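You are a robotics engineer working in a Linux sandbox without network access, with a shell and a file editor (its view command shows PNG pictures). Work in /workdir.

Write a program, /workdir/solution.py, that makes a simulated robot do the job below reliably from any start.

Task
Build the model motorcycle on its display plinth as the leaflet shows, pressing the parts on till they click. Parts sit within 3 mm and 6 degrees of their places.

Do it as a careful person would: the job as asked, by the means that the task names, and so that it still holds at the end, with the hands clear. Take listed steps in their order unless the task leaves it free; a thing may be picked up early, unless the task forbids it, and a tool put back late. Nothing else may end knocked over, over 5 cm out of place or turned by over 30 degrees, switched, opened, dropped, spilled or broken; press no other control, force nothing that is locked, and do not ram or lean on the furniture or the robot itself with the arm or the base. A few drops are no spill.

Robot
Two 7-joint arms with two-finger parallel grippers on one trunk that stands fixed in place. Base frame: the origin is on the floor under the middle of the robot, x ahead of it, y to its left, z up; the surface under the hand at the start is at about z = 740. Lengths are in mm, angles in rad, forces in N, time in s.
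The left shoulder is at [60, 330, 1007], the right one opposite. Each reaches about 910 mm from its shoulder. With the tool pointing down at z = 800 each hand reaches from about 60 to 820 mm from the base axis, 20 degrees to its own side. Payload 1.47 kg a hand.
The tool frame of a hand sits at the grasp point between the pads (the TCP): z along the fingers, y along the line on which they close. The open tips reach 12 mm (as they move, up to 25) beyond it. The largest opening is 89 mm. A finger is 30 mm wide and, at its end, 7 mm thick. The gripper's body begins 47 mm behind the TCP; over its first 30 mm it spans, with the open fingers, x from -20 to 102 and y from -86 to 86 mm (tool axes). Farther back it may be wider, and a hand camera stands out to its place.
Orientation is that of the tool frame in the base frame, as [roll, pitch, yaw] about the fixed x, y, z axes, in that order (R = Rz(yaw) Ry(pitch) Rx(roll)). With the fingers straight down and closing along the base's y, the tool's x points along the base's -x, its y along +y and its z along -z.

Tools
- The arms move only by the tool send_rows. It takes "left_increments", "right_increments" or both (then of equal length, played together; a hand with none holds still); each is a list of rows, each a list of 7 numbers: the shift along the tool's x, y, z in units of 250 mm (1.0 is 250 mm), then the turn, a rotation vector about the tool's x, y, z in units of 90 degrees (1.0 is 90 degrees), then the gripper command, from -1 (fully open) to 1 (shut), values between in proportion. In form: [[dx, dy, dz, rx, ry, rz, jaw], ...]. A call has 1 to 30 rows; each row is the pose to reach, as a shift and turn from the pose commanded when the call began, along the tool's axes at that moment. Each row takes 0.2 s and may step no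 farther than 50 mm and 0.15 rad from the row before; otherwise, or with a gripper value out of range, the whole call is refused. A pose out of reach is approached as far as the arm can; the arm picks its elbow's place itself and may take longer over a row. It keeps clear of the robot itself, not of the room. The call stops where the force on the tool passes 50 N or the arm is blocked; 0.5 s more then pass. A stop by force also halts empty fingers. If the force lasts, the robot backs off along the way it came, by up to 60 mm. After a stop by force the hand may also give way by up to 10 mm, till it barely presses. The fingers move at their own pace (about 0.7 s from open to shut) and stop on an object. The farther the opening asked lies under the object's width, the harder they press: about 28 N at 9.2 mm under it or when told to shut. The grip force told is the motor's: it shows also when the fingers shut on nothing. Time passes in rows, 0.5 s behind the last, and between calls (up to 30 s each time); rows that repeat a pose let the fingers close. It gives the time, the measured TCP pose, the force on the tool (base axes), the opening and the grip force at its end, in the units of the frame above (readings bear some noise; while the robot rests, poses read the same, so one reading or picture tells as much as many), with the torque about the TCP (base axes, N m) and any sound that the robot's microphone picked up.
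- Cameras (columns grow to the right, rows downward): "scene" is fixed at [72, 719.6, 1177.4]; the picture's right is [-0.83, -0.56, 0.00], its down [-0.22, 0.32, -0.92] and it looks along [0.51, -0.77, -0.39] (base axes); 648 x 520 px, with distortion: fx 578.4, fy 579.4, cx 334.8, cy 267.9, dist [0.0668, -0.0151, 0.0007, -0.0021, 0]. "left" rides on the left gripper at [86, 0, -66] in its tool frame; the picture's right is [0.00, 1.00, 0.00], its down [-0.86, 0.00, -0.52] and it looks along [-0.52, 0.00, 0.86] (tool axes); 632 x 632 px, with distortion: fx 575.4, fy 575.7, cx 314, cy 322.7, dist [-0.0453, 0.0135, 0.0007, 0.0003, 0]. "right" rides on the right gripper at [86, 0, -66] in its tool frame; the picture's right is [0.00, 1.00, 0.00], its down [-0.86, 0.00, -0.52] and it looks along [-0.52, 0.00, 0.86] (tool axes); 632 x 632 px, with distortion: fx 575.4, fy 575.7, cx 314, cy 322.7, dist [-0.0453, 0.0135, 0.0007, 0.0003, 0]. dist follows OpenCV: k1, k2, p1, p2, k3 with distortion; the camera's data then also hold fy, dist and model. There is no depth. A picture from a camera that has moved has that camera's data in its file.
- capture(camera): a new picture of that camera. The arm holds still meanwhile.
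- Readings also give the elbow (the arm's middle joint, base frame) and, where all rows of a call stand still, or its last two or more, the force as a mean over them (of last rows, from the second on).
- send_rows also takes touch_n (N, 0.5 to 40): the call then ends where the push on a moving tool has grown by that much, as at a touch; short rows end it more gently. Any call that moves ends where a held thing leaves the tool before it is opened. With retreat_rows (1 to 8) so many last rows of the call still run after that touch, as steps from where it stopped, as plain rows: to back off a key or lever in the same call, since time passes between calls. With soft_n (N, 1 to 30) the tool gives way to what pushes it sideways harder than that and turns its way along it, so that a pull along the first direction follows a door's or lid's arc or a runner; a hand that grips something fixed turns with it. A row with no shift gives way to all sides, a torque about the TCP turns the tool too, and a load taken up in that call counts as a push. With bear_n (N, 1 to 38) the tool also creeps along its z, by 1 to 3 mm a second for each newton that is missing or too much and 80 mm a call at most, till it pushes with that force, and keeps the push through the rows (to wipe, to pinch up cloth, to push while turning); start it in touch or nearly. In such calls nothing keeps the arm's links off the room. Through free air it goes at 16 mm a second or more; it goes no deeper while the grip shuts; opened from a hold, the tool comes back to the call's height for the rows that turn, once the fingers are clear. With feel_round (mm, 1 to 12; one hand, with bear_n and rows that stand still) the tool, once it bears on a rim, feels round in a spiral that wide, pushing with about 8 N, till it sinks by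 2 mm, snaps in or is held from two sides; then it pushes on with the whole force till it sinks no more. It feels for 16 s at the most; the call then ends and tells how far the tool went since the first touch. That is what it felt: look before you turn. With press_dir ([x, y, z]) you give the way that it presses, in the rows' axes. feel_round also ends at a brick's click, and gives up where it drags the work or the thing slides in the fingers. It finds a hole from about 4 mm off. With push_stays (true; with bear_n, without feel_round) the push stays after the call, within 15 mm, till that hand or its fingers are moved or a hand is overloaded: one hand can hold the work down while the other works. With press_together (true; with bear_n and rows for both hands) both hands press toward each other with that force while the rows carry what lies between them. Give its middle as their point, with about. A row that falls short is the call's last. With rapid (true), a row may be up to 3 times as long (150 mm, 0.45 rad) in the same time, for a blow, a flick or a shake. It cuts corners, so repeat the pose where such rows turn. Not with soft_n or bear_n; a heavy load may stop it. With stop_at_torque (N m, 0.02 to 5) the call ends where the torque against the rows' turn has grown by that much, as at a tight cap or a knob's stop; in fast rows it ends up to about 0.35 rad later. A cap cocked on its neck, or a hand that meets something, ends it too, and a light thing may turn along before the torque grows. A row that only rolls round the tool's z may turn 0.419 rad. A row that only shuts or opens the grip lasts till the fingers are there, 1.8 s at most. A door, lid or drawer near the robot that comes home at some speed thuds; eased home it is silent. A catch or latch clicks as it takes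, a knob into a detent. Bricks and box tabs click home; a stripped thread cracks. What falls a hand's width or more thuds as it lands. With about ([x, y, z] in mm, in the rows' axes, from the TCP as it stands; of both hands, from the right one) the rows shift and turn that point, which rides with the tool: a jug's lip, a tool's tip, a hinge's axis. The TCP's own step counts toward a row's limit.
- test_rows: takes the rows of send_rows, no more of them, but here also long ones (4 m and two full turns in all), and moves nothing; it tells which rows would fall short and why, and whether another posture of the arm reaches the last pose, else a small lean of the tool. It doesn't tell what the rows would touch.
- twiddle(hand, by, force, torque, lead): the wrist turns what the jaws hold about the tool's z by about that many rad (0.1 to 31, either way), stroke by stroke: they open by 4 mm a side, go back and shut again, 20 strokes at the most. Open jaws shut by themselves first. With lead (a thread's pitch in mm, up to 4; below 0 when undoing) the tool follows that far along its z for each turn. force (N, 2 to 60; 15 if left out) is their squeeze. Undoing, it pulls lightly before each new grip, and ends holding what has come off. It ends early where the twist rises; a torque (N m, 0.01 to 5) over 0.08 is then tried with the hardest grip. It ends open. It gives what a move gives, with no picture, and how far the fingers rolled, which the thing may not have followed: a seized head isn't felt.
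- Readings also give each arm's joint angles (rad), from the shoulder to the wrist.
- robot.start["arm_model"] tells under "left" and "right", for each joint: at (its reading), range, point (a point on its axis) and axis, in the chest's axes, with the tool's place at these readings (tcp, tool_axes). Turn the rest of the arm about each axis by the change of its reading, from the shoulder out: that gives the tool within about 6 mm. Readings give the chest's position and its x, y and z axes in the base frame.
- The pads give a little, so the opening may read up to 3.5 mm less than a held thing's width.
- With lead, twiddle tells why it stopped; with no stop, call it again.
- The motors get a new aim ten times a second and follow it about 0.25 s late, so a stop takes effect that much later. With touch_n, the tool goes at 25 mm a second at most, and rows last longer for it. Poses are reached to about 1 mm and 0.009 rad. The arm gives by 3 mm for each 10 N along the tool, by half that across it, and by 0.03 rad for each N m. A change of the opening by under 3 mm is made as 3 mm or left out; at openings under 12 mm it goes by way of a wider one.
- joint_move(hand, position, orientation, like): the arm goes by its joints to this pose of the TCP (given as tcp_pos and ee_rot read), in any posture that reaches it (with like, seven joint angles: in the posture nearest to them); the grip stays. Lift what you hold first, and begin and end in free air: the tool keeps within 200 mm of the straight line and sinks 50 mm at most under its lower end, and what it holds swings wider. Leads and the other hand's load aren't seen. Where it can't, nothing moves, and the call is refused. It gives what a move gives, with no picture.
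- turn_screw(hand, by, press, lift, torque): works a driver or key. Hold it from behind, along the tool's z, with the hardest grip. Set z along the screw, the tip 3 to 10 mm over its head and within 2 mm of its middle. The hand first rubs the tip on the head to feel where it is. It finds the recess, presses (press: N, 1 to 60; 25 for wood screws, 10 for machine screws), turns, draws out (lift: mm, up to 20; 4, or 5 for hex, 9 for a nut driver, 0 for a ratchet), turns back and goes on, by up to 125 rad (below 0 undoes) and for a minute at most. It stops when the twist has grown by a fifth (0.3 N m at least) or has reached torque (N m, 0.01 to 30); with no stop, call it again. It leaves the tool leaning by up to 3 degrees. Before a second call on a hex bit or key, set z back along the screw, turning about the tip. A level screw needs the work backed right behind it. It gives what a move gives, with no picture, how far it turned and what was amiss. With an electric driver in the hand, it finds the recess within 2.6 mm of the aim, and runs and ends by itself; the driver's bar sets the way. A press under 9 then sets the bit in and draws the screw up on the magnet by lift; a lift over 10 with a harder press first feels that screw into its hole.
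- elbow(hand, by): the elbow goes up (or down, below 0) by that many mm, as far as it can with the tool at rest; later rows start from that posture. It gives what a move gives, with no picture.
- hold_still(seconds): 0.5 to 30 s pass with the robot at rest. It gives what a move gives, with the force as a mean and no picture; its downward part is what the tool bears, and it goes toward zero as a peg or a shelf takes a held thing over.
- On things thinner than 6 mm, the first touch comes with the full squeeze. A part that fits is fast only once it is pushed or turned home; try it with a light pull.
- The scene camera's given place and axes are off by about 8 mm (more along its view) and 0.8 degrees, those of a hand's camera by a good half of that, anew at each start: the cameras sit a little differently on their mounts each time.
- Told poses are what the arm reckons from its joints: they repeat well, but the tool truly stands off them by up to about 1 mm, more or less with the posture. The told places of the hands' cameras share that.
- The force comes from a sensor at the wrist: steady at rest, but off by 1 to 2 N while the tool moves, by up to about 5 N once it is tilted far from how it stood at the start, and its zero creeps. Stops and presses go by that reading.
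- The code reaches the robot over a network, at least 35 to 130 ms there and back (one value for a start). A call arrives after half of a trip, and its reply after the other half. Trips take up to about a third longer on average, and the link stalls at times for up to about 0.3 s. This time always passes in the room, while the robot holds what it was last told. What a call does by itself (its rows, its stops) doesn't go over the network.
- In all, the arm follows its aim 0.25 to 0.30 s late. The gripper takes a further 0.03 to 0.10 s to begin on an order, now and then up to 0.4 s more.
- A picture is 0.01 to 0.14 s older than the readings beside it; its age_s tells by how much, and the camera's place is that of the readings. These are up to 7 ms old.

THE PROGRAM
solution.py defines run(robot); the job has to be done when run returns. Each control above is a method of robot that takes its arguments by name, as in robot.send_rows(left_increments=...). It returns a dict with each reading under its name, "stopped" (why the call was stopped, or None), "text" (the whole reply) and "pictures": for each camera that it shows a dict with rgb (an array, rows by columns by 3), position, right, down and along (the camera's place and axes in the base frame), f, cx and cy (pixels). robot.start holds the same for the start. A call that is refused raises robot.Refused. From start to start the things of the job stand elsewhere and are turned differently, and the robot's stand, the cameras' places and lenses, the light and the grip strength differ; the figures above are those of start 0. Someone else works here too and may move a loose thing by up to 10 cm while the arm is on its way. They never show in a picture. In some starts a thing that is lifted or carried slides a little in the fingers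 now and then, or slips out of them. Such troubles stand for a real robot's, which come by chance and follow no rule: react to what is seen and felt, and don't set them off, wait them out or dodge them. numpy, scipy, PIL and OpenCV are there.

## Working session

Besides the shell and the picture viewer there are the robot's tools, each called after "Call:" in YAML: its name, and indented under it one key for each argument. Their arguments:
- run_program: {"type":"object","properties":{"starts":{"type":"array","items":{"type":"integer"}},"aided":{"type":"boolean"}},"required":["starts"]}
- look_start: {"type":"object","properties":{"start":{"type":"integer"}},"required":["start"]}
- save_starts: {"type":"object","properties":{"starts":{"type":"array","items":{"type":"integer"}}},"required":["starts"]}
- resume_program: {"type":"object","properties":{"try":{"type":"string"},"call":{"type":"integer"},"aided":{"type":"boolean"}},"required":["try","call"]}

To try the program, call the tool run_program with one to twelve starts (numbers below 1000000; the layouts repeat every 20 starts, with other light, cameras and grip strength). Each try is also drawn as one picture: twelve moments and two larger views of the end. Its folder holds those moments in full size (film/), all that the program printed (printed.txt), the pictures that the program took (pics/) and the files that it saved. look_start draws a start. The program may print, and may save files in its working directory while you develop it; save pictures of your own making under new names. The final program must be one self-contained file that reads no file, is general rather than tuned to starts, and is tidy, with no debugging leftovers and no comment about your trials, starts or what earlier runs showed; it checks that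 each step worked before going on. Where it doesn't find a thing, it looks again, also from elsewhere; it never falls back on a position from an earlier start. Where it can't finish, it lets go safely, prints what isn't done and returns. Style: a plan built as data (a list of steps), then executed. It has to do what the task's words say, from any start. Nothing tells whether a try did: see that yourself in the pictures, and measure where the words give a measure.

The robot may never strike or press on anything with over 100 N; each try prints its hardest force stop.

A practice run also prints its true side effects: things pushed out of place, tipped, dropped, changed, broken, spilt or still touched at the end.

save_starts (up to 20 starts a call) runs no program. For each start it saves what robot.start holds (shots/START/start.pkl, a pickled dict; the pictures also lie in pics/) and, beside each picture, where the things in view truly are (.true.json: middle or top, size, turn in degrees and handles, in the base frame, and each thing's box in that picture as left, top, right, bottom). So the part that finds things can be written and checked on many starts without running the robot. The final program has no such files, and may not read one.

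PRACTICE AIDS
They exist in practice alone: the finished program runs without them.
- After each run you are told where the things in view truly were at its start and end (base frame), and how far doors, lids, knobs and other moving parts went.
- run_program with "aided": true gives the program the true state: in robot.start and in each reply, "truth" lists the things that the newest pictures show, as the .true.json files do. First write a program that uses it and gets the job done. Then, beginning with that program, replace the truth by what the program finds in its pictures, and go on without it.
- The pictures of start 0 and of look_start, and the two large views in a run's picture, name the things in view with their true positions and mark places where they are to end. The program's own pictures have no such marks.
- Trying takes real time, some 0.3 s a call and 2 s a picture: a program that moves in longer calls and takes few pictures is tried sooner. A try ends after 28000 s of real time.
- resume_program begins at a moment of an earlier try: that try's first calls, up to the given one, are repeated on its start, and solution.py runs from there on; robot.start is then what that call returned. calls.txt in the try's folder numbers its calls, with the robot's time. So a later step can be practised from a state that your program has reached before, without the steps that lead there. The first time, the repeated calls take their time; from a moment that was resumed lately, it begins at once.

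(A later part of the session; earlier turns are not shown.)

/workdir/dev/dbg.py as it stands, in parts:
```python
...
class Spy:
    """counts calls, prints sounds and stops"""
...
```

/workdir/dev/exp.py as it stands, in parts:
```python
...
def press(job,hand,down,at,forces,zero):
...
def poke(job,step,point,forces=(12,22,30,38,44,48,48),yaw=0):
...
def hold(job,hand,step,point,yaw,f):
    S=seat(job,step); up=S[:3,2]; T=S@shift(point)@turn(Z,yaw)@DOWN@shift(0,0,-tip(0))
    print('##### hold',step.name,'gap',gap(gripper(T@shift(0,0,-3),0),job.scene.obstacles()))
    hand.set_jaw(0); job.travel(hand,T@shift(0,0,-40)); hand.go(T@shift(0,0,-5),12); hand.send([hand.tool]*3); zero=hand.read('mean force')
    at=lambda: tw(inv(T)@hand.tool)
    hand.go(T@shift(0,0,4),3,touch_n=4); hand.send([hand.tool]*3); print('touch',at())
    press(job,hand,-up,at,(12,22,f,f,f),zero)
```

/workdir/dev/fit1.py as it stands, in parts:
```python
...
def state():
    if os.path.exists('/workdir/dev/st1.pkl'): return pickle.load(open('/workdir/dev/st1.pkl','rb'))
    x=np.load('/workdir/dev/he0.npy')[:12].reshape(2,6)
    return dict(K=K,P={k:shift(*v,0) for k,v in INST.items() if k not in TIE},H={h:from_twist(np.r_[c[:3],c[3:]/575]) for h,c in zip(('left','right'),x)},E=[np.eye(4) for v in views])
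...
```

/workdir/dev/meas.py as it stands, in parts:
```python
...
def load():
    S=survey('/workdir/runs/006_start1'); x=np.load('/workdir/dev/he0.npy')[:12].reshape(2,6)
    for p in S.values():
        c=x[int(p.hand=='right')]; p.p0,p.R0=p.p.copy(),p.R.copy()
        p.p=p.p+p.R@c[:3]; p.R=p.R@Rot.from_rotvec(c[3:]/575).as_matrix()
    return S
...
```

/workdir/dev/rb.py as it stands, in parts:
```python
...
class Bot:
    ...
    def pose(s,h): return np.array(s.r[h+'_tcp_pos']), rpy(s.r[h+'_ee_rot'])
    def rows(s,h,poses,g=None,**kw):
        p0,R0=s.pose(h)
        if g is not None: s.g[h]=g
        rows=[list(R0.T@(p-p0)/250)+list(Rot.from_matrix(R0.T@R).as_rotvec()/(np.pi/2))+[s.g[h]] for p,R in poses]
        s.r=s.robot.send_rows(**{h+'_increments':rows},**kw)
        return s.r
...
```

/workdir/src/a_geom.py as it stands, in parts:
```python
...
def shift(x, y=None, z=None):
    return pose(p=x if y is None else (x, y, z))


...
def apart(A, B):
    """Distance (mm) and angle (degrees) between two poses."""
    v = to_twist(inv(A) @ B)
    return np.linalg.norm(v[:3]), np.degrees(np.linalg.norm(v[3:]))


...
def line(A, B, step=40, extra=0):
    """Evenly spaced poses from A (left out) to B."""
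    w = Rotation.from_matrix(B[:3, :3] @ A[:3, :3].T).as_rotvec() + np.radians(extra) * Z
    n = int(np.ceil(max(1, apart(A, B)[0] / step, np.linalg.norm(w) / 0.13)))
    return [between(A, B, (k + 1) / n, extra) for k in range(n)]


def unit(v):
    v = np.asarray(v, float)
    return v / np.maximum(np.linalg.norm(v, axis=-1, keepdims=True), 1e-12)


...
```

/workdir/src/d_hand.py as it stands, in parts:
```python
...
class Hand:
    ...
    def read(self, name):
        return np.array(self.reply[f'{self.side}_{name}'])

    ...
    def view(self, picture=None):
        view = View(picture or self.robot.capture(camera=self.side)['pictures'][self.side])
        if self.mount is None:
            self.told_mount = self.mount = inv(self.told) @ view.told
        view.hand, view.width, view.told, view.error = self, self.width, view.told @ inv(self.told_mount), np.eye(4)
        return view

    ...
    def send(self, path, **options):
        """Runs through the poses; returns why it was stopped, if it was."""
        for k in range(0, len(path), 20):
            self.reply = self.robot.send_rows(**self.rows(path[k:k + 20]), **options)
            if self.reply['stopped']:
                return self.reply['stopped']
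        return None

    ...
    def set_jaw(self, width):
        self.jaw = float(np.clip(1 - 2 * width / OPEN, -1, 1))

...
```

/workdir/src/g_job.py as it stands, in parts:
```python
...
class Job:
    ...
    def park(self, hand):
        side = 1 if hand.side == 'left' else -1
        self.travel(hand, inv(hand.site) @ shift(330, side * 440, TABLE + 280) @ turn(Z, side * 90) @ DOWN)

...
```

Call:
resume_program:
  try: "009_start1"
  call: 347

```text
start 1: the program ran to its end; ended at 611 s after 59 calls; force stops 0; side effects: none; picture: runs/015_start1/film.png
truly, at the start (base frame, mm): wide wheel middle [598.0, 208.0, 799.0], turned -86.0 degrees; narrow wheel middle [643.0, -430.0, 799.0], turned -86.0 degrees; finned cylinder middle [464.0, -307.0, 765.0], turned -86.0 degrees; finned cylinder middle [402.0, -311.0, 765.0], turned -86.0 degrees; pillion pad middle [392.0, 154.0, 752.0], turned -86.0 degrees; leather pannier middle [322.0, 244.0, 764.0], turned -86.0 degrees; leather pannier middle [329.0, 150.0, 764.0], turned -86.0 degrees; main frame middle [430.0, -12.0, 796.0], turned -86.0 degrees; engine block middle [449.0, -218.0, 771.0], turned -86.0 degrees; twin exhaust middle [348.0, -38.0, 778.0], turned -86.0 degrees; frame backbone middle [499.0, -458.0, 785.0], turned -86.0 degrees; rear fender middle [483.0, 205.0, 776.0], turned -86.0 degrees; painted tank middle [362.0, -213.0, 760.0], turned -86.0 degrees; rider saddle middle [385.0, 253.0, 752.0], turned -86.0 degrees; front fork middle [572.0, -465.0, 807.0], turned -86.0 degrees; round headlamp middle [395.0, -397.0, 771.0], turned -86.0 degrees
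truly, at the end (base frame, mm): wide wheel middle [554.0, 21.0, 815.0], turned -86.0 degrees; narrow wheel middle [572.0, -251.0, 815.0], turned -86.0 degrees; finned cylinder middle [563.0, -103.0, 843.0], turned -87.0 degrees; finned cylinder middle [566.0, -147.0, 843.0], turned -89.0 degrees; pillion pad middle [392.0, 154.0, 752.0], turned -86.0 degrees; leather pannier middle [323.0, 244.0, 764.0], turned -86.0 degrees; leather pannier middle [329.0, 150.0, 764.0], turned -86.0 degrees; main frame middle [559.0, -86.0, 832.0], turned -86.0 degrees; engine block middle [564.0, -107.0, 812.0], turned -86.0 degrees; twin exhaust middle [531.0, -75.0, 818.0], turned -86.0 degrees; frame backbone middle [564.0, -126.0, 885.0], turned -86.0 degrees; rear fender middle [555.0, 19.0, 853.0], turned -86.0 degrees; painted tank middle [565.0, -137.0, 898.0], turned -86.0 degrees; rider saddle middle [559.0, -49.0, 871.0], turned -86.0 degrees; front fork middle [572.0, -240.0, 865.0], turned -86.0 degrees; round headlamp middle [395.0, -397.0, 771.0], turned -86.0 degrees
19  2.03  1.   -0.25  0.12] F [ 0.29 -2.45 21.63] M [0.05 0.23 0.02] 0.0
  press 29 [ 0.57 -0.19  2.13  1.17 -0.25  0.12] F [ 0.63 -2.33 24.37] M [0.05 0.23 0.03] 0.0
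   call 374 send_rows {} {'heard': 'pop'}
  press 32 [ 0.67 -0.18  2.63  1.4  -0.37  0.01] F [ 1.1  -2.22 27.05] M [0.06 0.21 0.07] 0.0
[0.4, 0.6, 2.7]
   call 376 send_rows {} {'heard': 'snap'}
##### hold saddle gap 2.999999999999968
   call 380 send_rows {'touch_n': 4} {'stopped': 'stopped in row 4 (left hand): the force on the tool changed by as much as w'}
touch [-0.43  0.35  0.58 -0.16 -0.1  -0.04]
  press 12 [-0.42  0.15  0.78 -0.39 -0.1  -0.09] F [0.4  0.65 4.25] M [ 0.07  0.02 -0.02] 0.0
  press 22 [-0.32  0.16  0.88 -0.67 -0.27  0.02] F [ 0.29 -0.23 11.22] M [ 0.13  0.07 -0.03] 0.0
  press 27 [-0.21  0.07  0.88 -0.84 -0.33  0.02] F [-0.75 -0.93 16.33] M [ 0.23  0.1  -0.04] 0.0
  press 27 [-0.21  0.07  0.98 -0.96 -0.38  0.02] F [-0.91 -2.38 20.1 ] M [ 0.26  0.14 -0.02] 0.0
  press 27 [-0.21  0.07  0.98 -1.07 -0.5   0.02] F [-0.75 -1.69 22.05] M [ 0.27  0.14 -0.02] 0.0
##### poke fork right
   call 390 send_rows {'touch_n': 4} {'stopped': 'stopped in row 3 (right hand): the force on the tool changed by as much as '}
touch [-0.9  -0.69  1.23 -0.39  0.04 -0.39]
  press 8 [-0.7  -0.68  1.83 -0.1  -0.08  0.01] F [-0.87  0.78  2.81] M [-0.04  0.14  0.  ] 0.0
  press 12 [-0.6  -0.67  1.93  0.08 -0.14  0.01] F [-0.6  -0.78  7.43] M [-0.02  0.2   0.02] 0.0
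  press 16 [-0.49 -0.76  2.03  0.08 -0.25 -0.05] F [-0.43 -2.64 10.95] M [-0.01  0.21  0.04] 0.0
  press 20 [-0.49 -0.76  2.13  0.31 -0.25  0.06] F [ 0.07 -2.96 15.12] M [0.   0.24 0.05] 0.0
  press 23 [-0.49 -0.76  2.23  0.48 -0.37  0.01] F [ 0.5  -2.5  18.06] M [0.   0.23 0.05] 0.0
  press 26 [-0.4  -0.56  2.33  0.71 -0.37  0.01] F [-0.35 -1.15 20.12] M [-0.01  0.19  0.01] 0.0
  press 29 [-0.4  -0.56  2.43  1.   -0.48  0.01] F [ 0.19 -1.81 24.4 ] M [0.01 0.21 0.03] 0.0
  press 32 [-0.49 -0.76  2.53  1.   -0.48  0.01] F [ 0.42 -3.42 27.72] M [0.01 0.24 0.05] 0.0
  press 35 [-0.49 -0.76  2.63  1.17 -0.54  0.01] F [ 0.92 -3.56 30.48] M [0.   0.24 0.05] 0.0
  press 38 [-0.4  -0.66  2.63  1.51 -0.6   0.01] F [ 0.16 -2.6  32.83] M [0.04 0.21 0.03] 0.0
  press 41 [-0.4  -0.66  2.73  1.68 -0.65  0.02] F [ 0.7  -2.72 37.21] M [0.05 0.2  0.03] 0.0
  press 44 [-0.4  -0.56  2.73  1.85 -0.77  0.02] F [-0.04 -1.47 39.77] M [0.07 0.16 0.01] 0.0
  press 47 [-0.4  -0.66  2.73  1.97 -0.77  0.02] F [ 0.03 -2.95 43.08] M [0.07 0.2  0.03] 0.0
[-0.1, 0.3, 1.2]
```

```bash
cd /workdir; cut -c1-150 runs/015_start1/printed.txt | head -32
```

```text
##### hold fender gap 2.9999999999999147
   call 354 send_rows {'touch_n': 4} {'stopped': 'stopped in row 4 (left hand): the force on the tool changed by as much as w'}
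touch [-0.26  0.47  1.27 -0.16 -0.27 -0.15]
  press 12 [-0.13  0.08  1.47 -0.39 -0.38 -0.15] F [-0.23  0.66  3.73] M [ 0.04  0.   -0.01] 0.0
  press 22 [-0.02 -0.02  1.77 -0.67 -0.5  -0.15] F [-2.05 -1.17 11.72] M [ 0.11  0.04 -0.03] 0.0
  press 27 [ 0.08 -0.01  1.67 -0.84 -0.67 -0.15] F [-1.66 -1.6  16.69] M [ 0.16  0.04 -0.01] 0.0
  press 27 [ 0.08 -0.11  1.67 -1.13 -0.67 -0.16] F [-2.1  -1.72 20.39] M [ 0.17  0.03 -0.03] 0.0
  press 27 [ 0.08 -0.01  1.67 -1.13 -0.78 -0.16] F [-1.68 -2.7  22.95] M [0.2  0.06 0.  ] 0.0
##### poke fork right
   call 365 send_rows {'touch_n': 4} {'stopped': 'stopped in row 3 (right hand): the force on the tool changed by as much as '}
touch [-0.13 -0.14  1.33 -0.04  0.21  0.01]
  press 8 [-0.12 -0.34  1.63  0.08  0.15  0.12] F [ 0.32 -0.81  3.02] M [-0.04  0.18  0.01] 0.0
  press 12 [-0.02 -0.33  1.73  0.31  0.15  0.12] F [ 0.89 -1.86  7.84] M [-0.04  0.2   0.02] 0.0
  press 16 [ 0.07 -0.22  1.83  0.48  0.03  0.12] F [ 0.07 -0.55 10.13] M [-0.02  0.15 -0.01] 0.0
  press 20 [ 0.48 -0.29  1.93  0.59 -0.08  0.01] F [ 0.4  -2.7  15.12] M [0.01 0.22 0.03] 0.0
  press 23 [ 0.48 -0.29  2.03  0.77 -0.14  0.12] F [ 0.87 -2.32 17.76] M [0.02 0.2  0.03] 0.0
  press 26 [ 0.47 -0.19  2.03  1.   -0.25  0.12] F [ 0.29 -2.45 21.63] M [0.05 0.23 0.02] 0.0
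  press 29 [ 0.57 -0.19  2.13  1.17 -0.25  0.12] F [ 0.63 -2.33 24.37] M [0.05 0.23 0.03] 0.0
   call 374 send_rows {} {'heard': 'pop'}
  press 32 [ 0.67 -0.18  2.63  1.4  -0.37  0.01] F [ 1.1  -2.22 27.05] M [0.06 0.21 0.07] 0.0
[0.4, 0.6, 2.7]
   call 376 send_rows {} {'heard': 'snap'}
##### hold saddle gap 2.999999999999968
   call 380 send_rows {'touch_n': 4} {'stopped': 'stopped in row 4 (left hand): the force on the tool changed by as much as w'}
touch [-0.43  0.35  0.58 -0.16 -0.1  -0.04]
  press 12 [-0.42  0.15  0.78 -0.39 -0.1  -0.09] F [0.4  0.65 4.25] M [ 0.07  0.02 -0.02] 0.0
  press 22 [-0.32  0.16  0.88 -0.67 -0.27  0.02] F [ 0.29 -0.23 11.22] M [ 0.13  0.07 -0.03] 0.0
  press 27 [-0.21  0.07  0.88 -0.84 -0.33  0.02] F [-0.75 -0.93 16.33] M [ 0.23  0.1  -0.04] 0.0
  press 27 [-0.21  0.07  0.98 -0.96 -0.38  0.02] F [-0.91 -2.38 20.1 ] M [ 0.26  0.14 -0.02] 0.0
  press 27 [-0.21  0.07  0.98 -1.07 -0.5   0.02] F [-0.75 -1.69 22.05] M [ 0.27  0.14 -0.02] 0.0
##### poke fork right
   call 390 send_rows {'touch_n': 4} {'stopped': 'stopped in row 3 (right hand): the force on the tool changed by as much as '}
```

```bash
cd /workdir; python - <<'E'
s=open('dev/exp.py').read()
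s=s.replace("""    press(job,hand,-up,at,(12,22,f,f,f),zero)
""","""    hand.send([hand.tool]*8,bear_n=f,push_stays=True); print('held',at(),state(hand))
""")
open('dev/exp.py','w').write(s)
E
cat > solution.py <<'E'
import sys; sys.path.insert(0,'/workdir/dev')
from exp import *
def run(robot):
    job=load(robot,'/workdir/runs/009_start1/st_fork.pkl'); S={s.name:s for s in PLAN}; L,R=job.hands
    fine=(12,20,26,29,32,35,38,41,44,47)
    job.park(R); job.park=lambda h: None
    for name,p in (('saddle',(-8,0,12.3)),('fender',(8,0,60)),(None,0)):
        if name: hold(job,L,S[name],p,0,25)
        poke(job,S['fork'],(-6,0,88),forces=fine,yaw=180)
        print(R.reply['left_wrist_force'])
        if name: L.go(shift(0,0,50)@L.tool,10)
E
```

```text
(no output)
```

Call:
resume_program:
  try: "009_start1"
  call: 347

```text
start 1: the program ran to its end; ended at 617 s after 65 calls; force stops 0; side effects: none; picture: runs/016_start1/film.png
truly, at the start (base frame, mm): wide wheel middle [598.0, 208.0, 799.0], turned -86.0 degrees; narrow wheel middle [643.0, -430.0, 799.0], turned -86.0 degrees; finned cylinder middle [464.0, -307.0, 765.0], turned -86.0 degrees; finned cylinder middle [402.0, -311.0, 765.0], turned -86.0 degrees; pillion pad middle [392.0, 154.0, 752.0], turned -86.0 degrees; leather pannier middle [322.0, 244.0, 764.0], turned -86.0 degrees; leather pannier middle [329.0, 150.0, 764.0], turned -86.0 degrees; main frame middle [430.0, -12.0, 796.0], turned -86.0 degrees; engine block middle [449.0, -218.0, 771.0], turned -86.0 degrees; twin exhaust middle [348.0, -38.0, 778.0], turned -86.0 degrees; frame backbone middle [499.0, -458.0, 785.0], turned -86.0 degrees; rear fender middle [483.0, 205.0, 776.0], turned -86.0 degrees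; painted tank middle [362.0, -213.0, 760.0], turned -86.0 degrees; rider saddle middle [385.0, 253.0, 752.0], turned -86.0 degrees; front fork middle [572.0, -465.0, 807.0], turned -86.0 degrees; round headlamp middle [395.0, -397.0, 771.0], turned -86.0 degrees
truly, at the end (base frame, mm): wide wheel middle [558.0, 18.0, 815.0], turned -86.0 degrees; narrow wheel middle [576.0, -254.0, 815.0], turned -86.0 degrees; finned cylinder middle [567.0, -105.0, 843.0], turned -87.0 degrees; finned cylinder middle [570.0, -150.0, 843.0], turned -90.0 degrees; pillion pad middle [393.0, 153.0, 752.0], turned -86.0 degrees; leather pannier middle [324.0, 244.0, 764.0], turned -86.0 degrees; leather pannier middle [331.0, 149.0, 764.0], turned -86.0 degrees; main frame middle [563.0, -88.0, 832.0], turned -87.0 degrees; engine block middle [568.0, -110.0, 812.0], turned -86.0 degrees; twin exhaust middle [535.0, -77.0, 818.0], turned -86.0 degrees; frame backbone middle [568.0, -128.0, 885.0], turned -86.0 degrees; rear fender middle [559.0, 16.0, 853.0], turned -87.0 degrees; painted tank middle [569.0, -140.0, 898.0], turned -86.0 degrees; rider saddle middle [563.0, -52.0, 871.0], turned -86.0 degrees; front fork middle [575.0, -243.0, 865.0], turned -86.0 degrees; round headlamp middle [396.0, -397.0, 771.0], turned -86.0 degrees
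ed by as much as w'}
touch [ 0.31  0.91  0.97  0.14 -0.16 -0.38]
held [ 0.28  1.41  1.37 -0.44 -0.38 -0.49] F [-9.6  6.1 24.7] M [0.3  0.19 0.01] w 0.0 g 22.4
##### poke fork right
   call 383 send_rows {'touch_n': 4} {'stopped': 'stopped in row 4 (right hand): the force on the tool changed by as much as '}
touch [ 0.04  0.28  1.13  0.02 -0.08  0.24]
  press 12 [ 0.15  0.08  1.53  0.25 -0.08  0.24] F [ 0.43 -1.26  5.72] M [-0.09  0.16  0.03] 0.0
  press 20 [ 0.36 -0.    1.63  0.48 -0.14  0.24] F [ 1.07 -2.34 11.68] M [-0.08  0.17  0.05] 0.0
  press 26 [ 0.56 -0.09  1.83  0.77 -0.25  0.12] F [ 0.46 -2.75 17.23] M [-0.08  0.13  0.03] 0.0
  press 29 [ 0.77 -0.17  2.13  1.17 -0.48  0.24] F [ 1.37 -2.93 22.62] M [-0.02  0.14  0.05] 0.0
  press 32 [ 0.86 -0.06  2.13  1.45 -0.42  0.24] F [ 0.56 -2.15 25.19] M [-0.04  0.08  0.01] 0.0
  press 35 [ 0.97 -0.16  2.23  1.68 -0.54  0.24] F [ 0.84 -3.9  30.06] M [-0.04  0.08  0.03] 0.0
  press 38 [ 1.07 -0.15  2.43  1.97 -0.59  0.25] F [ 1.39 -2.95 33.93] M [-0.05  0.05  0.06] 0.0
  press 41 [ 1.28 -0.23  2.43  2.09 -0.65  0.25] F [ 0.36 -2.63 35.37] M [-0.02  0.04  0.02] 0.0
  press 44 [ 1.28 -0.23  2.53  2.31 -0.65  0.25] F [ 0.9  -3.57 39.64] M [-0.01  0.05  0.06] 0.0
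  press 47 [ 1.38 -0.23  2.43  2.6  -0.76  0.25] F [ 0.21 -3.06 41.83] M [0.02 0.02 0.03] 0.0
[-5.6, 4.9, 25.4]
##### poke fork right
   call 400 send_rows {'touch_n': 4} {'stopped': 'stopped in row 4 (right hand): the force on the tool changed by as much as '}
touch [ 0.26 -0.01  1.43  0.08 -0.08 -0.28]
  press 12 [ 0.35  0.1   1.63  0.31 -0.08 -0.28] F [ 0.7  -0.24  4.54] M [-0.05  0.11  0.01] 0.0
  press 20 [ 0.46  0.01  1.83  0.59 -0.14 -0.28] F [ 1.44 -2.17 12.21] M [-0.06  0.14  0.03] 0.0
  press 26 [ 0.55  0.11  1.93  0.88 -0.25 -0.28] F [ 1.01 -3.14 17.97] M [-0.04  0.14  0.03] 0.0
  press 29 [ 0.56  0.01  2.03  1.17 -0.37 -0.39] F [ 1.53 -3.96 22.39] M [-0.03  0.13  0.06] 0.0
  press 32 [ 0.64  0.22  2.03  1.51 -0.49 -0.39] F [ 0.86 -3.8  26.52] M [0.01 0.11 0.05] 0.0
  press 35 [ 0.64  0.32  2.13  1.68 -0.49 -0.39] F [ 1.25 -3.03 29.23] M [0.   0.07 0.06] 0.0
  press 38 [ 0.74  0.33  2.23  1.97 -0.55 -0.38] F [ 0.6  -2.72 33.09] M [0.03 0.05 0.05] 0.0
  press 41 [ 0.73  0.43  2.23  2.2  -0.66 -0.38] F [ 1.08 -2.56 35.54] M [0.02 0.04 0.06] 0.0
  press 44 [ 0.74  0.33  2.33  2.25 -0.66 -0.38] F [ 1.33 -4.32 38.86] M [0.02 0.05 0.08] 0.0
  press 47 [ 0.74  0.33  2.33  2.6  -0.78 -0.38] F [ 0.7  -4.54 42.66] M [0.05 0.04 0.07] 0.0
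[0.6, 0.0, 0.1]
```

```bash
cd /workdir; cut -c1-130 runs/016_start1/printed.txt | head -22
```

```text
##### hold saddle gap 2.999999999999968
   call 353 send_rows {'touch_n': 4} {'stopped': 'stopped in row 4 (left hand): the force on the tool changed by as much as w'}
touch [-0.63  0.34  0.37  0.03 -0.27  0.02]
held [-0.75  0.63  0.67 -0.5  -0.21  0.02] F [-7.8  6.  24.7] M [ 0.44  0.3  -0.04] w 0.0 g 22.3
##### poke fork right
   call 360 send_rows {'touch_n': 4} {'stopped': 'stopped in row 3 (right hand): the force on the tool changed by as much as '}
touch [ 0.17 -0.21  1.03  0.19  0.15  0.24]
  press 12 [ 0.39 -0.4   1.63  0.08 -0.19  0.24] F [ 0.37 -1.52  5.85] M [-0.05  0.14  0.03] 0.0
  press 20 [ 0.59 -0.39  1.83  0.42 -0.37  0.24] F [ 0.08 -2.05 11.38] M [-0.01  0.15  0.01] 0.0
  press 26 [ 0.8  -0.57  1.63  0.71 -0.48  0.24] F [ 0.68 -2.97 17.37] M [0.   0.16 0.04] 0.0
  press 29 [ 0.89 -0.36  1.83  1.   -0.48  0.24] F [ 1.4  -1.82 20.87] M [-0.02  0.13  0.03] 0.0
  press 32 [ 1.09 -0.45  2.03  1.28 -0.54  0.24] F [ 0.75 -2.12 25.15] M [0.03 0.14 0.04] 0.0
  press 35 [ 1.11 -0.65  2.03  1.4  -0.65  0.13] F [ 1.08 -4.53 30.21] M [0.05 0.18 0.06] 0.0
  press 38 [ 1.19 -0.44  2.13  1.8  -0.76  0.25] F [ 0.47 -1.17 32.1 ] M [0.08 0.12 0.04] 0.0
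  press 41 [ 1.29 -0.43  2.53  1.86 -0.88  0.25] F [ 0.85 -2.88 36.26] M [0.08 0.16 0.02] 0.0
  press 44 [ 1.39 -0.43  2.53  1.97 -0.88  0.25] F [ 1.19 -3.   39.64] M [0.09 0.15 0.04] 0.0
  press 47 [ 1.48 -0.32  2.63  2.26 -0.99  0.26] F [ 0.44 -2.37 42.  ] M [0.11 0.11 0.01] 0.0
[-4.2, 3.6, 24.3]
##### hold fender gap 2.9999999999999147
   call 377 send_rows {'touch_n': 4} {'stopped': 'stopped in row 4 (left hand): the force on the tool changed by as much as w'}
touch [ 0.31  0.91  0.97  0.14 -0.16 -0.38]
held [ 0.28  1.41  1.37 -0.44 -0.38 -0.49] F [-9.6  6.1 24.7] M [0.3  0.19 0.01] w 0.0 g 22.4
```

```bash
cd /workdir; for r in 014 015 016; do stat -c '%n %w | %y' runs/${r}_start1 runs/${r}_start1/{solution.py,printed.txt,calls.txt,film.png}; done; tail -22 runs/016_start1/calls.txt
```

```text
runs/014_start1 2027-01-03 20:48:10.267568985 +0000 | 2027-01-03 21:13:40.799633540 +0000
runs/014_start1/solution.py 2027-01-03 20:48:10.271568985 +0000 | 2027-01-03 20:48:10.276622619 +0000
runs/014_start1/printed.txt 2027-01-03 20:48:10.543991400 +0000 | 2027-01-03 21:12:34.252608155 +0000
runs/014_start1/calls.txt 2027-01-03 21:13:40.787633540 +0000 | 1970-01-01 00:00:00.000000000 +0000
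runs/014_start1/film.png 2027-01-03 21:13:40.787633540 +0000 | 1970-01-01 00:00:00.000000000 +0000
runs/015_start1 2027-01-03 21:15:26.115637982 +0000 | 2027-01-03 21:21:24.975653118 +0000
runs/015_start1/solution.py 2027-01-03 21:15:26.115637982 +0000 | 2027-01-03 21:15:26.121436846 +0000
runs/015_start1/printed.txt 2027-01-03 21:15:26.403046687 +0000 | 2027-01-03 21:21:02.279760575 +0000
runs/015_start1/calls.txt 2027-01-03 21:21:24.963653118 +0000 | 1970-01-01 00:00:00.000000000 +0000
runs/015_start1/film.png 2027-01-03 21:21:24.959653118 +0000 | 1970-01-01 00:00:00.000000000 +0000
runs/016_start1 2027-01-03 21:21:51.815654250 +0000 | 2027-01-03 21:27:56.623669637 +0000
runs/016_start1/solution.py 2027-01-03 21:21:51.819654251 +0000 | 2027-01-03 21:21:51.823365961 +0000
runs/016_start1/printed.txt 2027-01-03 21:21:52.118043842 +0000 | 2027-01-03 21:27:41.247014278 +0000
runs/016_start1/calls.txt 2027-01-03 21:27:56.615669637 +0000 | 1970-01-01 00:00:00.000000000 +0000
runs/016_start1/film.png 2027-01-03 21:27:56.611669637 +0000 | 1970-01-01 00:00:00.000000000 +0000
391 587.6 s send_rows
392 589.0 s send_rows
393 590.4 s send_rows
394 591.9 s send_rows
395 593.7 s send_rows
396 595.3 s send_rows
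397 596.1 s send_rows
398 597.3 s send_rows
399 598.5 s send_rows
400 600.1 s send_rows
401 601.3 s send_rows
402 602.7 s send_rows
403 604.1 s send_rows
404 605.5 s send_rows
405 607.0 s send_rows
406 608.4 s send_rows
407 609.8 s send_rows
408 611.2 s send_rows
409 612.6 s send_rows
410 614.0 s send_rows
411 615.5 s send_rows
412 617.3 s send_rows
```

```bash
cd /workdir; head -3 runs/009_start1/calls.txt; awk '$1<=104 && $1+0>0 {printf "%s:%.1f%s ", $1, $2-p, ($4=="capture"?"c":""); p=$2}' runs/009_start1/calls.txt; echo; sed -n '/##### wide/,/##### backbone/p' runs/009_start1/printed.txt | cut -c1-170 | grep -v 'saved\|call .* send_rows {.touch'
```

```text
1 7.0 s send_rows
2 11.1 s send_rows
3 11.1 s capture
1:7.0 2:4.1 3:0.0c 4:3.4 5:0.1c 6:3.5 7:0.0c 8:1.8 9:0.1c 10:5.0 11:1.6 12:0.1c 13:4.7 14:2.1 15:0.0c 16:3.5 17:0.0c 18:3.4 19:0.0c 20:2.2 21:0.1c 22:4.9 23:1.7 24:0.0c 25:3.6 26:5.2 27:4.2 28:0.1c 29:1.6 30:1.3 31:0.8 32:1.8 33:1.2 34:2.2 35:0.1c 36:1.2 37:0.1c 38:1.2 39:1.2 40:1.5 41:1.2 42:1.2 43:1.2 44:1.7 45:1.6 46:1.8 47:0.0c 48:4.9 49:4.6 50:2.4 51:4.1 52:0.0c 53:2.5 54:1.1 55:0.8 56:1.8 57:1.2 58:2.5 59:0.0c 60:1.3 61:0.0c 62:1.1 63:1.3 64:1.8 65:1.2 66:1.5 67:1.4 68:1.4 69:1.4 70:1.4 71:1.5 72:1.2 73:1.2 74:2.0 75:1.4 76:1.6 77:0.1c 78:2.1 79:0.1c 80:1.6 81:1.2 82:1.1 83:1.8 84:1.2 85:2.4 86:0.1c 87:1.3 88:0.0c 89:1.0 90:1.2 91:1.8 92:1.2 93:1.4 94:1.4 95:1.4 96:1.4 97:1.5 98:1.4 99:1.2 100:1.2 101:2.5 102:1.6 103:1.6 104:0.0c 
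##### wide wheel left cam [-1.  0.  0.]
picked F [ 0.2 -0.1 -1. ] M [0.01 0.03 0.01] w 29.9 g 28.4 rel [-0.49  0.13  0.22 -0.12 -0.03 -0.09] 0.94
inhand [-0.34  0.32 -0.4  -0.16 -0.09  0.02] 0.77 plinth [-0.57  0.29  0.04] at [ 0.66  1.43 29.22  0.15  0.08 -0.05]
inhand [0.01 0.   0.02 0.   0.02 0.03] 0.77 plinth [-0.53  0.29  0.03] at [-0.68  0.06 16.73  0.16  0.1  -0.07]
low [ 0.42  0.    7.53  0.16  0.1  -0.07]
touch [ 0.48  0.37 -0.16 -0.02 -0.41 -0.07] F [-0.1 -0.3  0.2] M [0.01 0.   0.01] w 29.9 g 27.6
eased [ 0.48  0.37 -0.16 -0.02 -0.41 -0.07] F [ 0.  -0.2  0. ] M [0.   0.02 0.  ] w 29.9 g 27.9
after [ 0.3   0.3  -0.96  0.13  0.16 -0.03] 0.79 plinth [-0.68  0.2   0.04]
##### frame right cam [-1.  0.  0.]
picked F [ 0.   0.1 -0.6] M [-0.01  0.02  0.  ] w 47.6 g 27.4 rel [-0.42  0.46  1.41  0.14 -0.12 -0.09] 0.89
inhand [ 0.55  0.28 -0.34 -0.21 -0.16  0.25] 0.82 plinth [-0.18  0.22  0.01] at [-0.87  0.97 29.44  0.06 -0.21 -0.3 ]
inhand [-0.01  0.    0.07  0.02  0.04 -0.02] 0.82 plinth [0.1 0.3 0. ] at [-0.79 -0.93 15.86 -0.08 -0.07  0.24]
low [-0.14  0.46 14.85  0.16  0.39  0.24]
touch [-0.01  0.39  1.26  0.09 -0.07 -0.28] F [ 0.  -0.3  0.3] M [-0.03 -0.03 -0.01] w 47.6 g 27.8
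  press 6 [ 0.25  0.48  1.08  0.22  0.05 -0.17] F [-0.94 -0.22  2.47] M [ 0.   -0.05  0.03] 47.6
  press 12 [ 0.37  0.38  1.06  0.22 -0.07 -0.17] F [-1.63  0.07  7.38] M [-0.09  0.02  0.01] 47.6
  press 17 [ 0.41  0.41  0.83  0.21 -0.18 -0.28] F [-1.37 -1.84 12.41] M [-0.18  0.11 -0.03] 47.6
  press 22 [-0.29  0.6   0.13  0.33 -0.18 -0.28] F [-1.49 -1.56 16.36] M [-0.23  0.19 -0.02] 47.6
  press 27 [-0.23  0.61 -0.04  0.44 -0.07 -0.28] F [-1.55 -1.21 19.74] M [-0.21  0.26 -0.01] 47.6
   call 71 send_rows {} {'heard': 'snap'}
  press 32 [-0.46  0.53 -0.55  0.39  0.39 -0.28] F [-0.49 -2.7  25.81] M [-0.03  0.36  0.01] 47.6
eased [-0.36  0.52 -0.45  0.39  0.39 -0.28] F [ 4.1  2.3 12.6] M [0.05 0.2  0.03] w 47.6 g 27.5
after [ 0.3   0.11 -0.74  0.12 -0.01 -0.27] 0.87 plinth [0.3  0.32 0.  ]
##### engine right cam [-1.  0.  0.]
picked F [ 0.   0.2 -0.5] M [-0.05  0.02  0.  ] w 46.0 g 27.7 rel [-0.01  0.42  0.2  -0.35 -0.01  0.05] 0.73
inhand [ 0.73  0.41  0.02 -0.38  0.04 -0.34] 0.77 plinth [ 0.22  0.14 -0.05] at [ 0.01  0.54 30.45  0.5   0.07  0.32]
inhand [-0.05  0.01  0.03 -0.13 -0.03 -0.02] 0.76 plinth [ 0.51  0.06 -0.16] at [-1.32  0.34 15.61  0.09  0.16  0.51]
low [-0.09 -0.03 15.2  -0.03 -0.35 -0.17]
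touch [ 0.14  0.26  1.91  0.2   0.16 -0.06] F [ 2.5 -0.1 -0.2] M [-0.05 -0.02  0.04] w 46.0 g 27.9
  press 6 [-0.04  0.61  1.71  0.26  0.16 -0.06] F [ 0.47 -0.64  4.37] M [-0.03 -0.03  0.02] 46.0
  press 12 [-0.04  0.67  1.6   0.37  0.16 -0.06] F [-0.07 -0.22  7.38] M [-0.06 -0.03  0.01] 46.0
  press 17 [-0.07  0.73  1.52  0.49  0.22 -0.06] F [ 0.31 -0.53 12.16] M [-0.06  0.04  0.02] 46.0
  press 22 [-0.12  0.81  1.44  0.49  0.33  0.05] F [ 0.63 -2.33 16.16] M [-0.04  0.09  0.1 ] 46.0
  press 27 [0.04 1.04 1.14 0.6  0.79 0.05] F [ 0.31 -2.91 22.25] M [0.09 0.18 0.12] 46.0
   call 98 send_rows {} {'heard': 'snap'}
  press 32 [ 0.09  0.7   0.26  0.78  0.44 -0.18] F [ 0.05 -3.2  25.06] M [-0.07  0.13 -0.01] 46.0
eased [ 0.15  0.6   0.34  0.77  0.33 -0.18] F [ 4.7  2.6 11.8] M [-0.04 -0.01 -0.04] w 46.0 g 28.0
after [ 0.27 -0.04  0.61 -0.03 -0.09 -0.01] 0.8 plinth [ 0.48  0.16 -0.09]
##### rear cylinder right cam [-1.  0.  0.]
picked F [0.1 0.2 0. ] M [-0.04  0.02 -0.01] w 26.5 g 27.8 rel [ 0.19 -0.12  0.42  0.15  0.07  0.03] 0.81
inhand [ 0.46 -0.11  0.56  0.06 -2.62  0.07] 0.8 plinth [ 0.13  0.36 -0.14] at [ 2.28  0.05 28.74  0.09 -3.01 -0.27]
inhand [-0.29 -0.    0.34 -0.52 -0.2   0.06] 0.82 plinth [ 0.23  0.41 -0.21] at [-0.9   0.15 16.48  0.64  0.27  0.21]
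low [ 0.05 -0.17 15.12 -0.11 -0.13 -0.02]
touch [ 0.94 -0.02 10.78 -0.11 -0.24 -0.02] F [ 0.4 -0.4  1.1] M [-0.14  0.04 -0.03] w 26.5 g 27.8
   call 120 send_rows {'bear_n': 10, 'feel_round': 3} {'stopped': 'stopped in row 3 (right hand): it sank and bears again, or is held from two', 'the right tool went sinc
felt [ 1.92  0.2  -0.74  0.49 -0.76 -0.16] 887, -1.92]
the right tool went since the first touch: [-0.4, -4.8, -10.0]
chest position: [0.0, -0.2, 1007.0]
chest axes: [[1.0, 0.0, 0.0], [0.0, 1.0, 0.0], [0.0, 0.0, 1.0]]
stopped in row 3 (right hand): it sank and bears again, or is held from two sides; the commanded pose is now the measured one
  press 6 [ 1.92  0.2  -0.74  0.49 -0.76 -0.16] F [0.07 0.11 0.26] M [-0.07  0.02 -0.03] 26.5
  press 12 [ 2.01  0.32 -0.78  0.66 -0.76 -0.16] F [-2.04 -0.97  4.85] M [-0.13  0.06 -0.06] 26.5
  press 17 [ 2.02  0.38 -0.82  0.75 -0.64 -0.22] F [-3.96 -2.14  9.79] M [-0.2   0.09 -0.08] 26.5
  press 22 [ 2.06  0.43 -0.91  0.95 -0.76 -0.18] F [-4.8  -1.43 14.07] M [-0.25  0.12 -0.09] 26.5
  press 27 [ 1.82  0.56 -1.09  0.99 -0.53 -0.07] F [-6.91 -1.51 18.45] M [-0.22  0.23 -0.11] 26.5
  press 32 [ 1.83  0.57 -1.26  1.16 -0.35 -0.08] F [-8.57 -0.4  22.84] M [-0.17  0.21 -0.1 ] 26.5
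  press 36 [ 2.22  0.88 -1.48  1.5  -0.12 -0.1 ] F [-10.46  -1.63  27.75] M [-0.12  0.19 -0.1 ] 26.8
eased [ 2.44  0.77 -1.46  1.5  -0.12 -0.1 ] F [ 3.4  8.1 15.3] M [-0.02  0.    0.  ] w 26.8 g 27.7
after [-0.   -0.16  0.74 -0.07 -0.04 -0.04] 0.84 plinth [ 1.27  0.44 -0.17]
##### front cylinder right cam [-1.  0.  0.]
picked F [ 0.3  0.2 -0.1] M [-0.05  0.04 -0.01] w 26.5 g 27.8 rel [ 0.2   0.37  0.53  0.4  -0.07  0.3 ] 0.76
inhand [-0.2   0.13  0.56  0.46 -1.   -0.06] 0.81 plinth [ 1.26  0.16 -0.08] at [ 1.44 -0.02 27.1  -0.81 -1.27 -0.03]
inhand [ 0.07  0.01 -0.07  0.08 -0.32 -0.13] 0.84 plinth [ 1.24  0.24 -0.11] at [ 0.12  0.04 16.07  0.14 -0.07 -0.13]
low [ 0.38  0.17 15.74  0.06 -0.07  0.35]
touch [ 0.4  -0.24 -0.25  0.14 -0.07 -0.13] F [0.3 0.1 0.2] M [-0.02  0.09  0.06] w 26.5 g 28.1
  press 6 [ 0.4  -0.19 -0.28  0.07 -0.19 -0.23] F [ 1.6  -1.33  2.78] M [-0.06  0.15  0.07] 26.5
  press 12 [ 0.4  -0.09 -0.28  0.07 -0.19 -0.23] F [ 2.54 -2.13  8.1 ] M [-0.06  0.23  0.08] 26.5
  press 17 [ 0.4   0.1  -0.41  0.19 -0.24 -0.23] F [ 4.49 -2.99 12.22] M [-0.11  0.3   0.12] 26.5
  press 22 [ 0.3   0.2  -0.45  0.3  -0.24 -0.23] F [ 6.79 -3.06 17.33] M [-0.1   0.36  0.16] 26.5
  press 27 [ 0.2   0.43 -0.7   0.47 -0.24 -0.24] F [ 7.22 -2.85 20.43] M [-0.1   0.36  0.14] 26.8
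  press 32 [ 0.2   0.9  -1.04  0.55 -0.3  -0.13] F [ 9.27 -3.68 24.23] M [-0.09  0.35  0.16] 26.8
  press 36 [-0.07  0.99 -1.27  0.66  0.04 -0.14] F [10.63 -3.46 29.63] M [-0.04  0.31  0.12] 26.8
eased [-0.36  0.78 -1.35  0.9   0.16 -0.04] F [ 6.3 -3.4 14. ] M [-0.02  0.02  0.04] w 26.8 g 27.6
after [ 0.58 -0.2   0.16 -0.13  0.22 -0.16] 0.8 plinth [ 0.51  0.47 -0.07]
##### exhaust right cam [0.25 0.97 0.  ]
picked F [ 0.1  0.4 -0.3] M [-0.07  0.03  0.01] w 5.7 g 26.7 rel [-0.59  0.27  0.23 -0.28  0.41 -0.22] 0.67
inhand [ 1.54 -0.14 -1.54  0.85 -0.47 -0.59] 0.84 plinth [ 0.7   0.96 -0.23] at [-0.51  0.76 31.52 -0.16  0.92  0.93]
inhand [ 0.55  0.01 -0.56 -0.04 -0.06 -0.01] 0.84 plinth [ 0.53  0.81 -0.2 ] at [ 0.3   1.13 16.84  0.01 -0.25 -0.01]
low [-0.2  -0.44  7.94  0.01 -0.25 -0.01]
touch [-0.39 -0.33  7.94  0.01 -0.25 -0.01] F [0.  0.4 0.4] M [-0.08  0.03  0.  ] w 5.7 g 26.8
   call 178 send_rows {'bear_n': 10, 'feel_round': 3} {'stopped': 'stopped in row 3 (right hand): it sank and bears again, or is held from two', 'the right tool went sinc
felt [ 1.23  0.95  3.95 -1.9  -0.66 -0.97] 3.491]
the right tool went since the first touch: [2.6, -1.1, -3.9]
chest position: [-0.0, 0.0, 1006.9]
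chest axes: [[1.0, 0.0001, 0.0], [-0.0001, 1.0, 0.0], [0.0, 0.0, 1.0]]
stopped in row 3 (right hand): it sank and bears again, or is held from two sides; the commanded pose is now the measured one
  press 6 [ 1.22  0.9   3.95 -1.95 -0.64 -0.97] F [ 0.25 -0.88  1.06] M [-0.06 -0.02 -0.02] 5.7
  press 12 [ 1.2   0.99  3.58 -1.74 -0.53 -0.97] F [ 0.55 -3.57  6.15] M [-0.05 -0.02 -0.04] 5.7
  press 17 [ 1.11  1.02  3.5  -1.71 -0.42 -0.97] F [-0.39 -3.15 11.29] M [-0.05  0.03 -0.02] 5.7
  press 22 [ 1.33  1.11  3.4  -1.6  -0.45 -0.97] F [-0.03 -3.56 16.54] M [-0.06  0.1  -0.02] 5.7
   call 183 send_rows {} {'heard': 'snap'}
  press 27 [ 1.43  1.13  2.34 -1.53 -0.23 -0.86] F [-0.39 -2.62 19.83] M [-0.04  0.13  0.02] 5.7
eased [ 1.56  1.21  2.32 -1.45 -0.37 -0.97] F [ 1.2  0.6 11.8] M [-0.01  0.03  0.02] w 5.7 g 26.9
after [0.19 0.11 0.63 0.54 0.35 1.34] 0.77 plinth [ 0.45  1.23 -0.25]
##### backbone right cam [-1.  0.  0.]
```

```bash
cd /workdir; cat > solution.py <<'E'
import sys; sys.path.insert(0,'/workdir/dev')
from exp import *
def run(robot):
    robot=Spy(robot); job=Job(robot); L,R=job.hands
    def tool(z,x,p):
        z=unit(z); x=unit(x-z*(z@np.array(x,float))); return pose(np.c_[x,np.cross(z,x),z],p)
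    def both(A,B):
        a,b=line(L.tool,A,45),line(R.tool,B,45); n=max(len(a),len(b)); a+=[A]*(n-len(a)); b+=[B]*(n-len(b))
        for k in range(0,n,20):
            L.reply=R.reply=robot.send_rows(**L.rows(a[k:k+20]),**R.rows(b[k:k+20]))
        print('arrived',apart(L.tool,A),apart(R.tool,B),L.read('joint angles'),R.read('joint angles'))
    def probe(tag):
        r=robot.test_rows(**R.rows([R.tool@shift(0,0,4*k) for k in range(1,31)])); print(tag,r['text'][:600])
    C=np.array([430,0,1020.])
    L.set_jaw(20); R.set_jaw(50)
    for tag,zl,zr,xl,xr in (('V90 parallel',(0,-1,-1),(0,1,-1),(-1,0,0),(-1,0,0)),('V90 crossed',(0,-1,-1),(0,1,-1),(-1,0,0),(0,1,1)),
                      ('facing crossed',(0,-1,0),(0,1,0),(-1,0,0),(0,0,1)),('facing parallel',(0,-1,0),(0,1,0),(0,0,1),(0,0,1))):
        if tag=='V90 crossed': continue
        both(tool(zl,xl,C)@shift(0,0,-25),tool(zr,xr,C)@shift(0,0,-25-100)); probe(tag)
        if tag=='facing crossed':
            R.go(R.tool@shift(0,0,110),15); print('real',R.tool[:3,3],L.tool[:3,3],R.reply['text'][-400:]); cv2.imwrite('cross.png',R.view().rgb[...,::-1]); R.go(R.tool@shift(0,0,-110),30)
E
(for i in $(seq 1 40); do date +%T; top -b -n1 | sed -n '8,11p'; sleep 5; done > /tmp/top.log 2>&1 &)
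```

```text
(no output)
```

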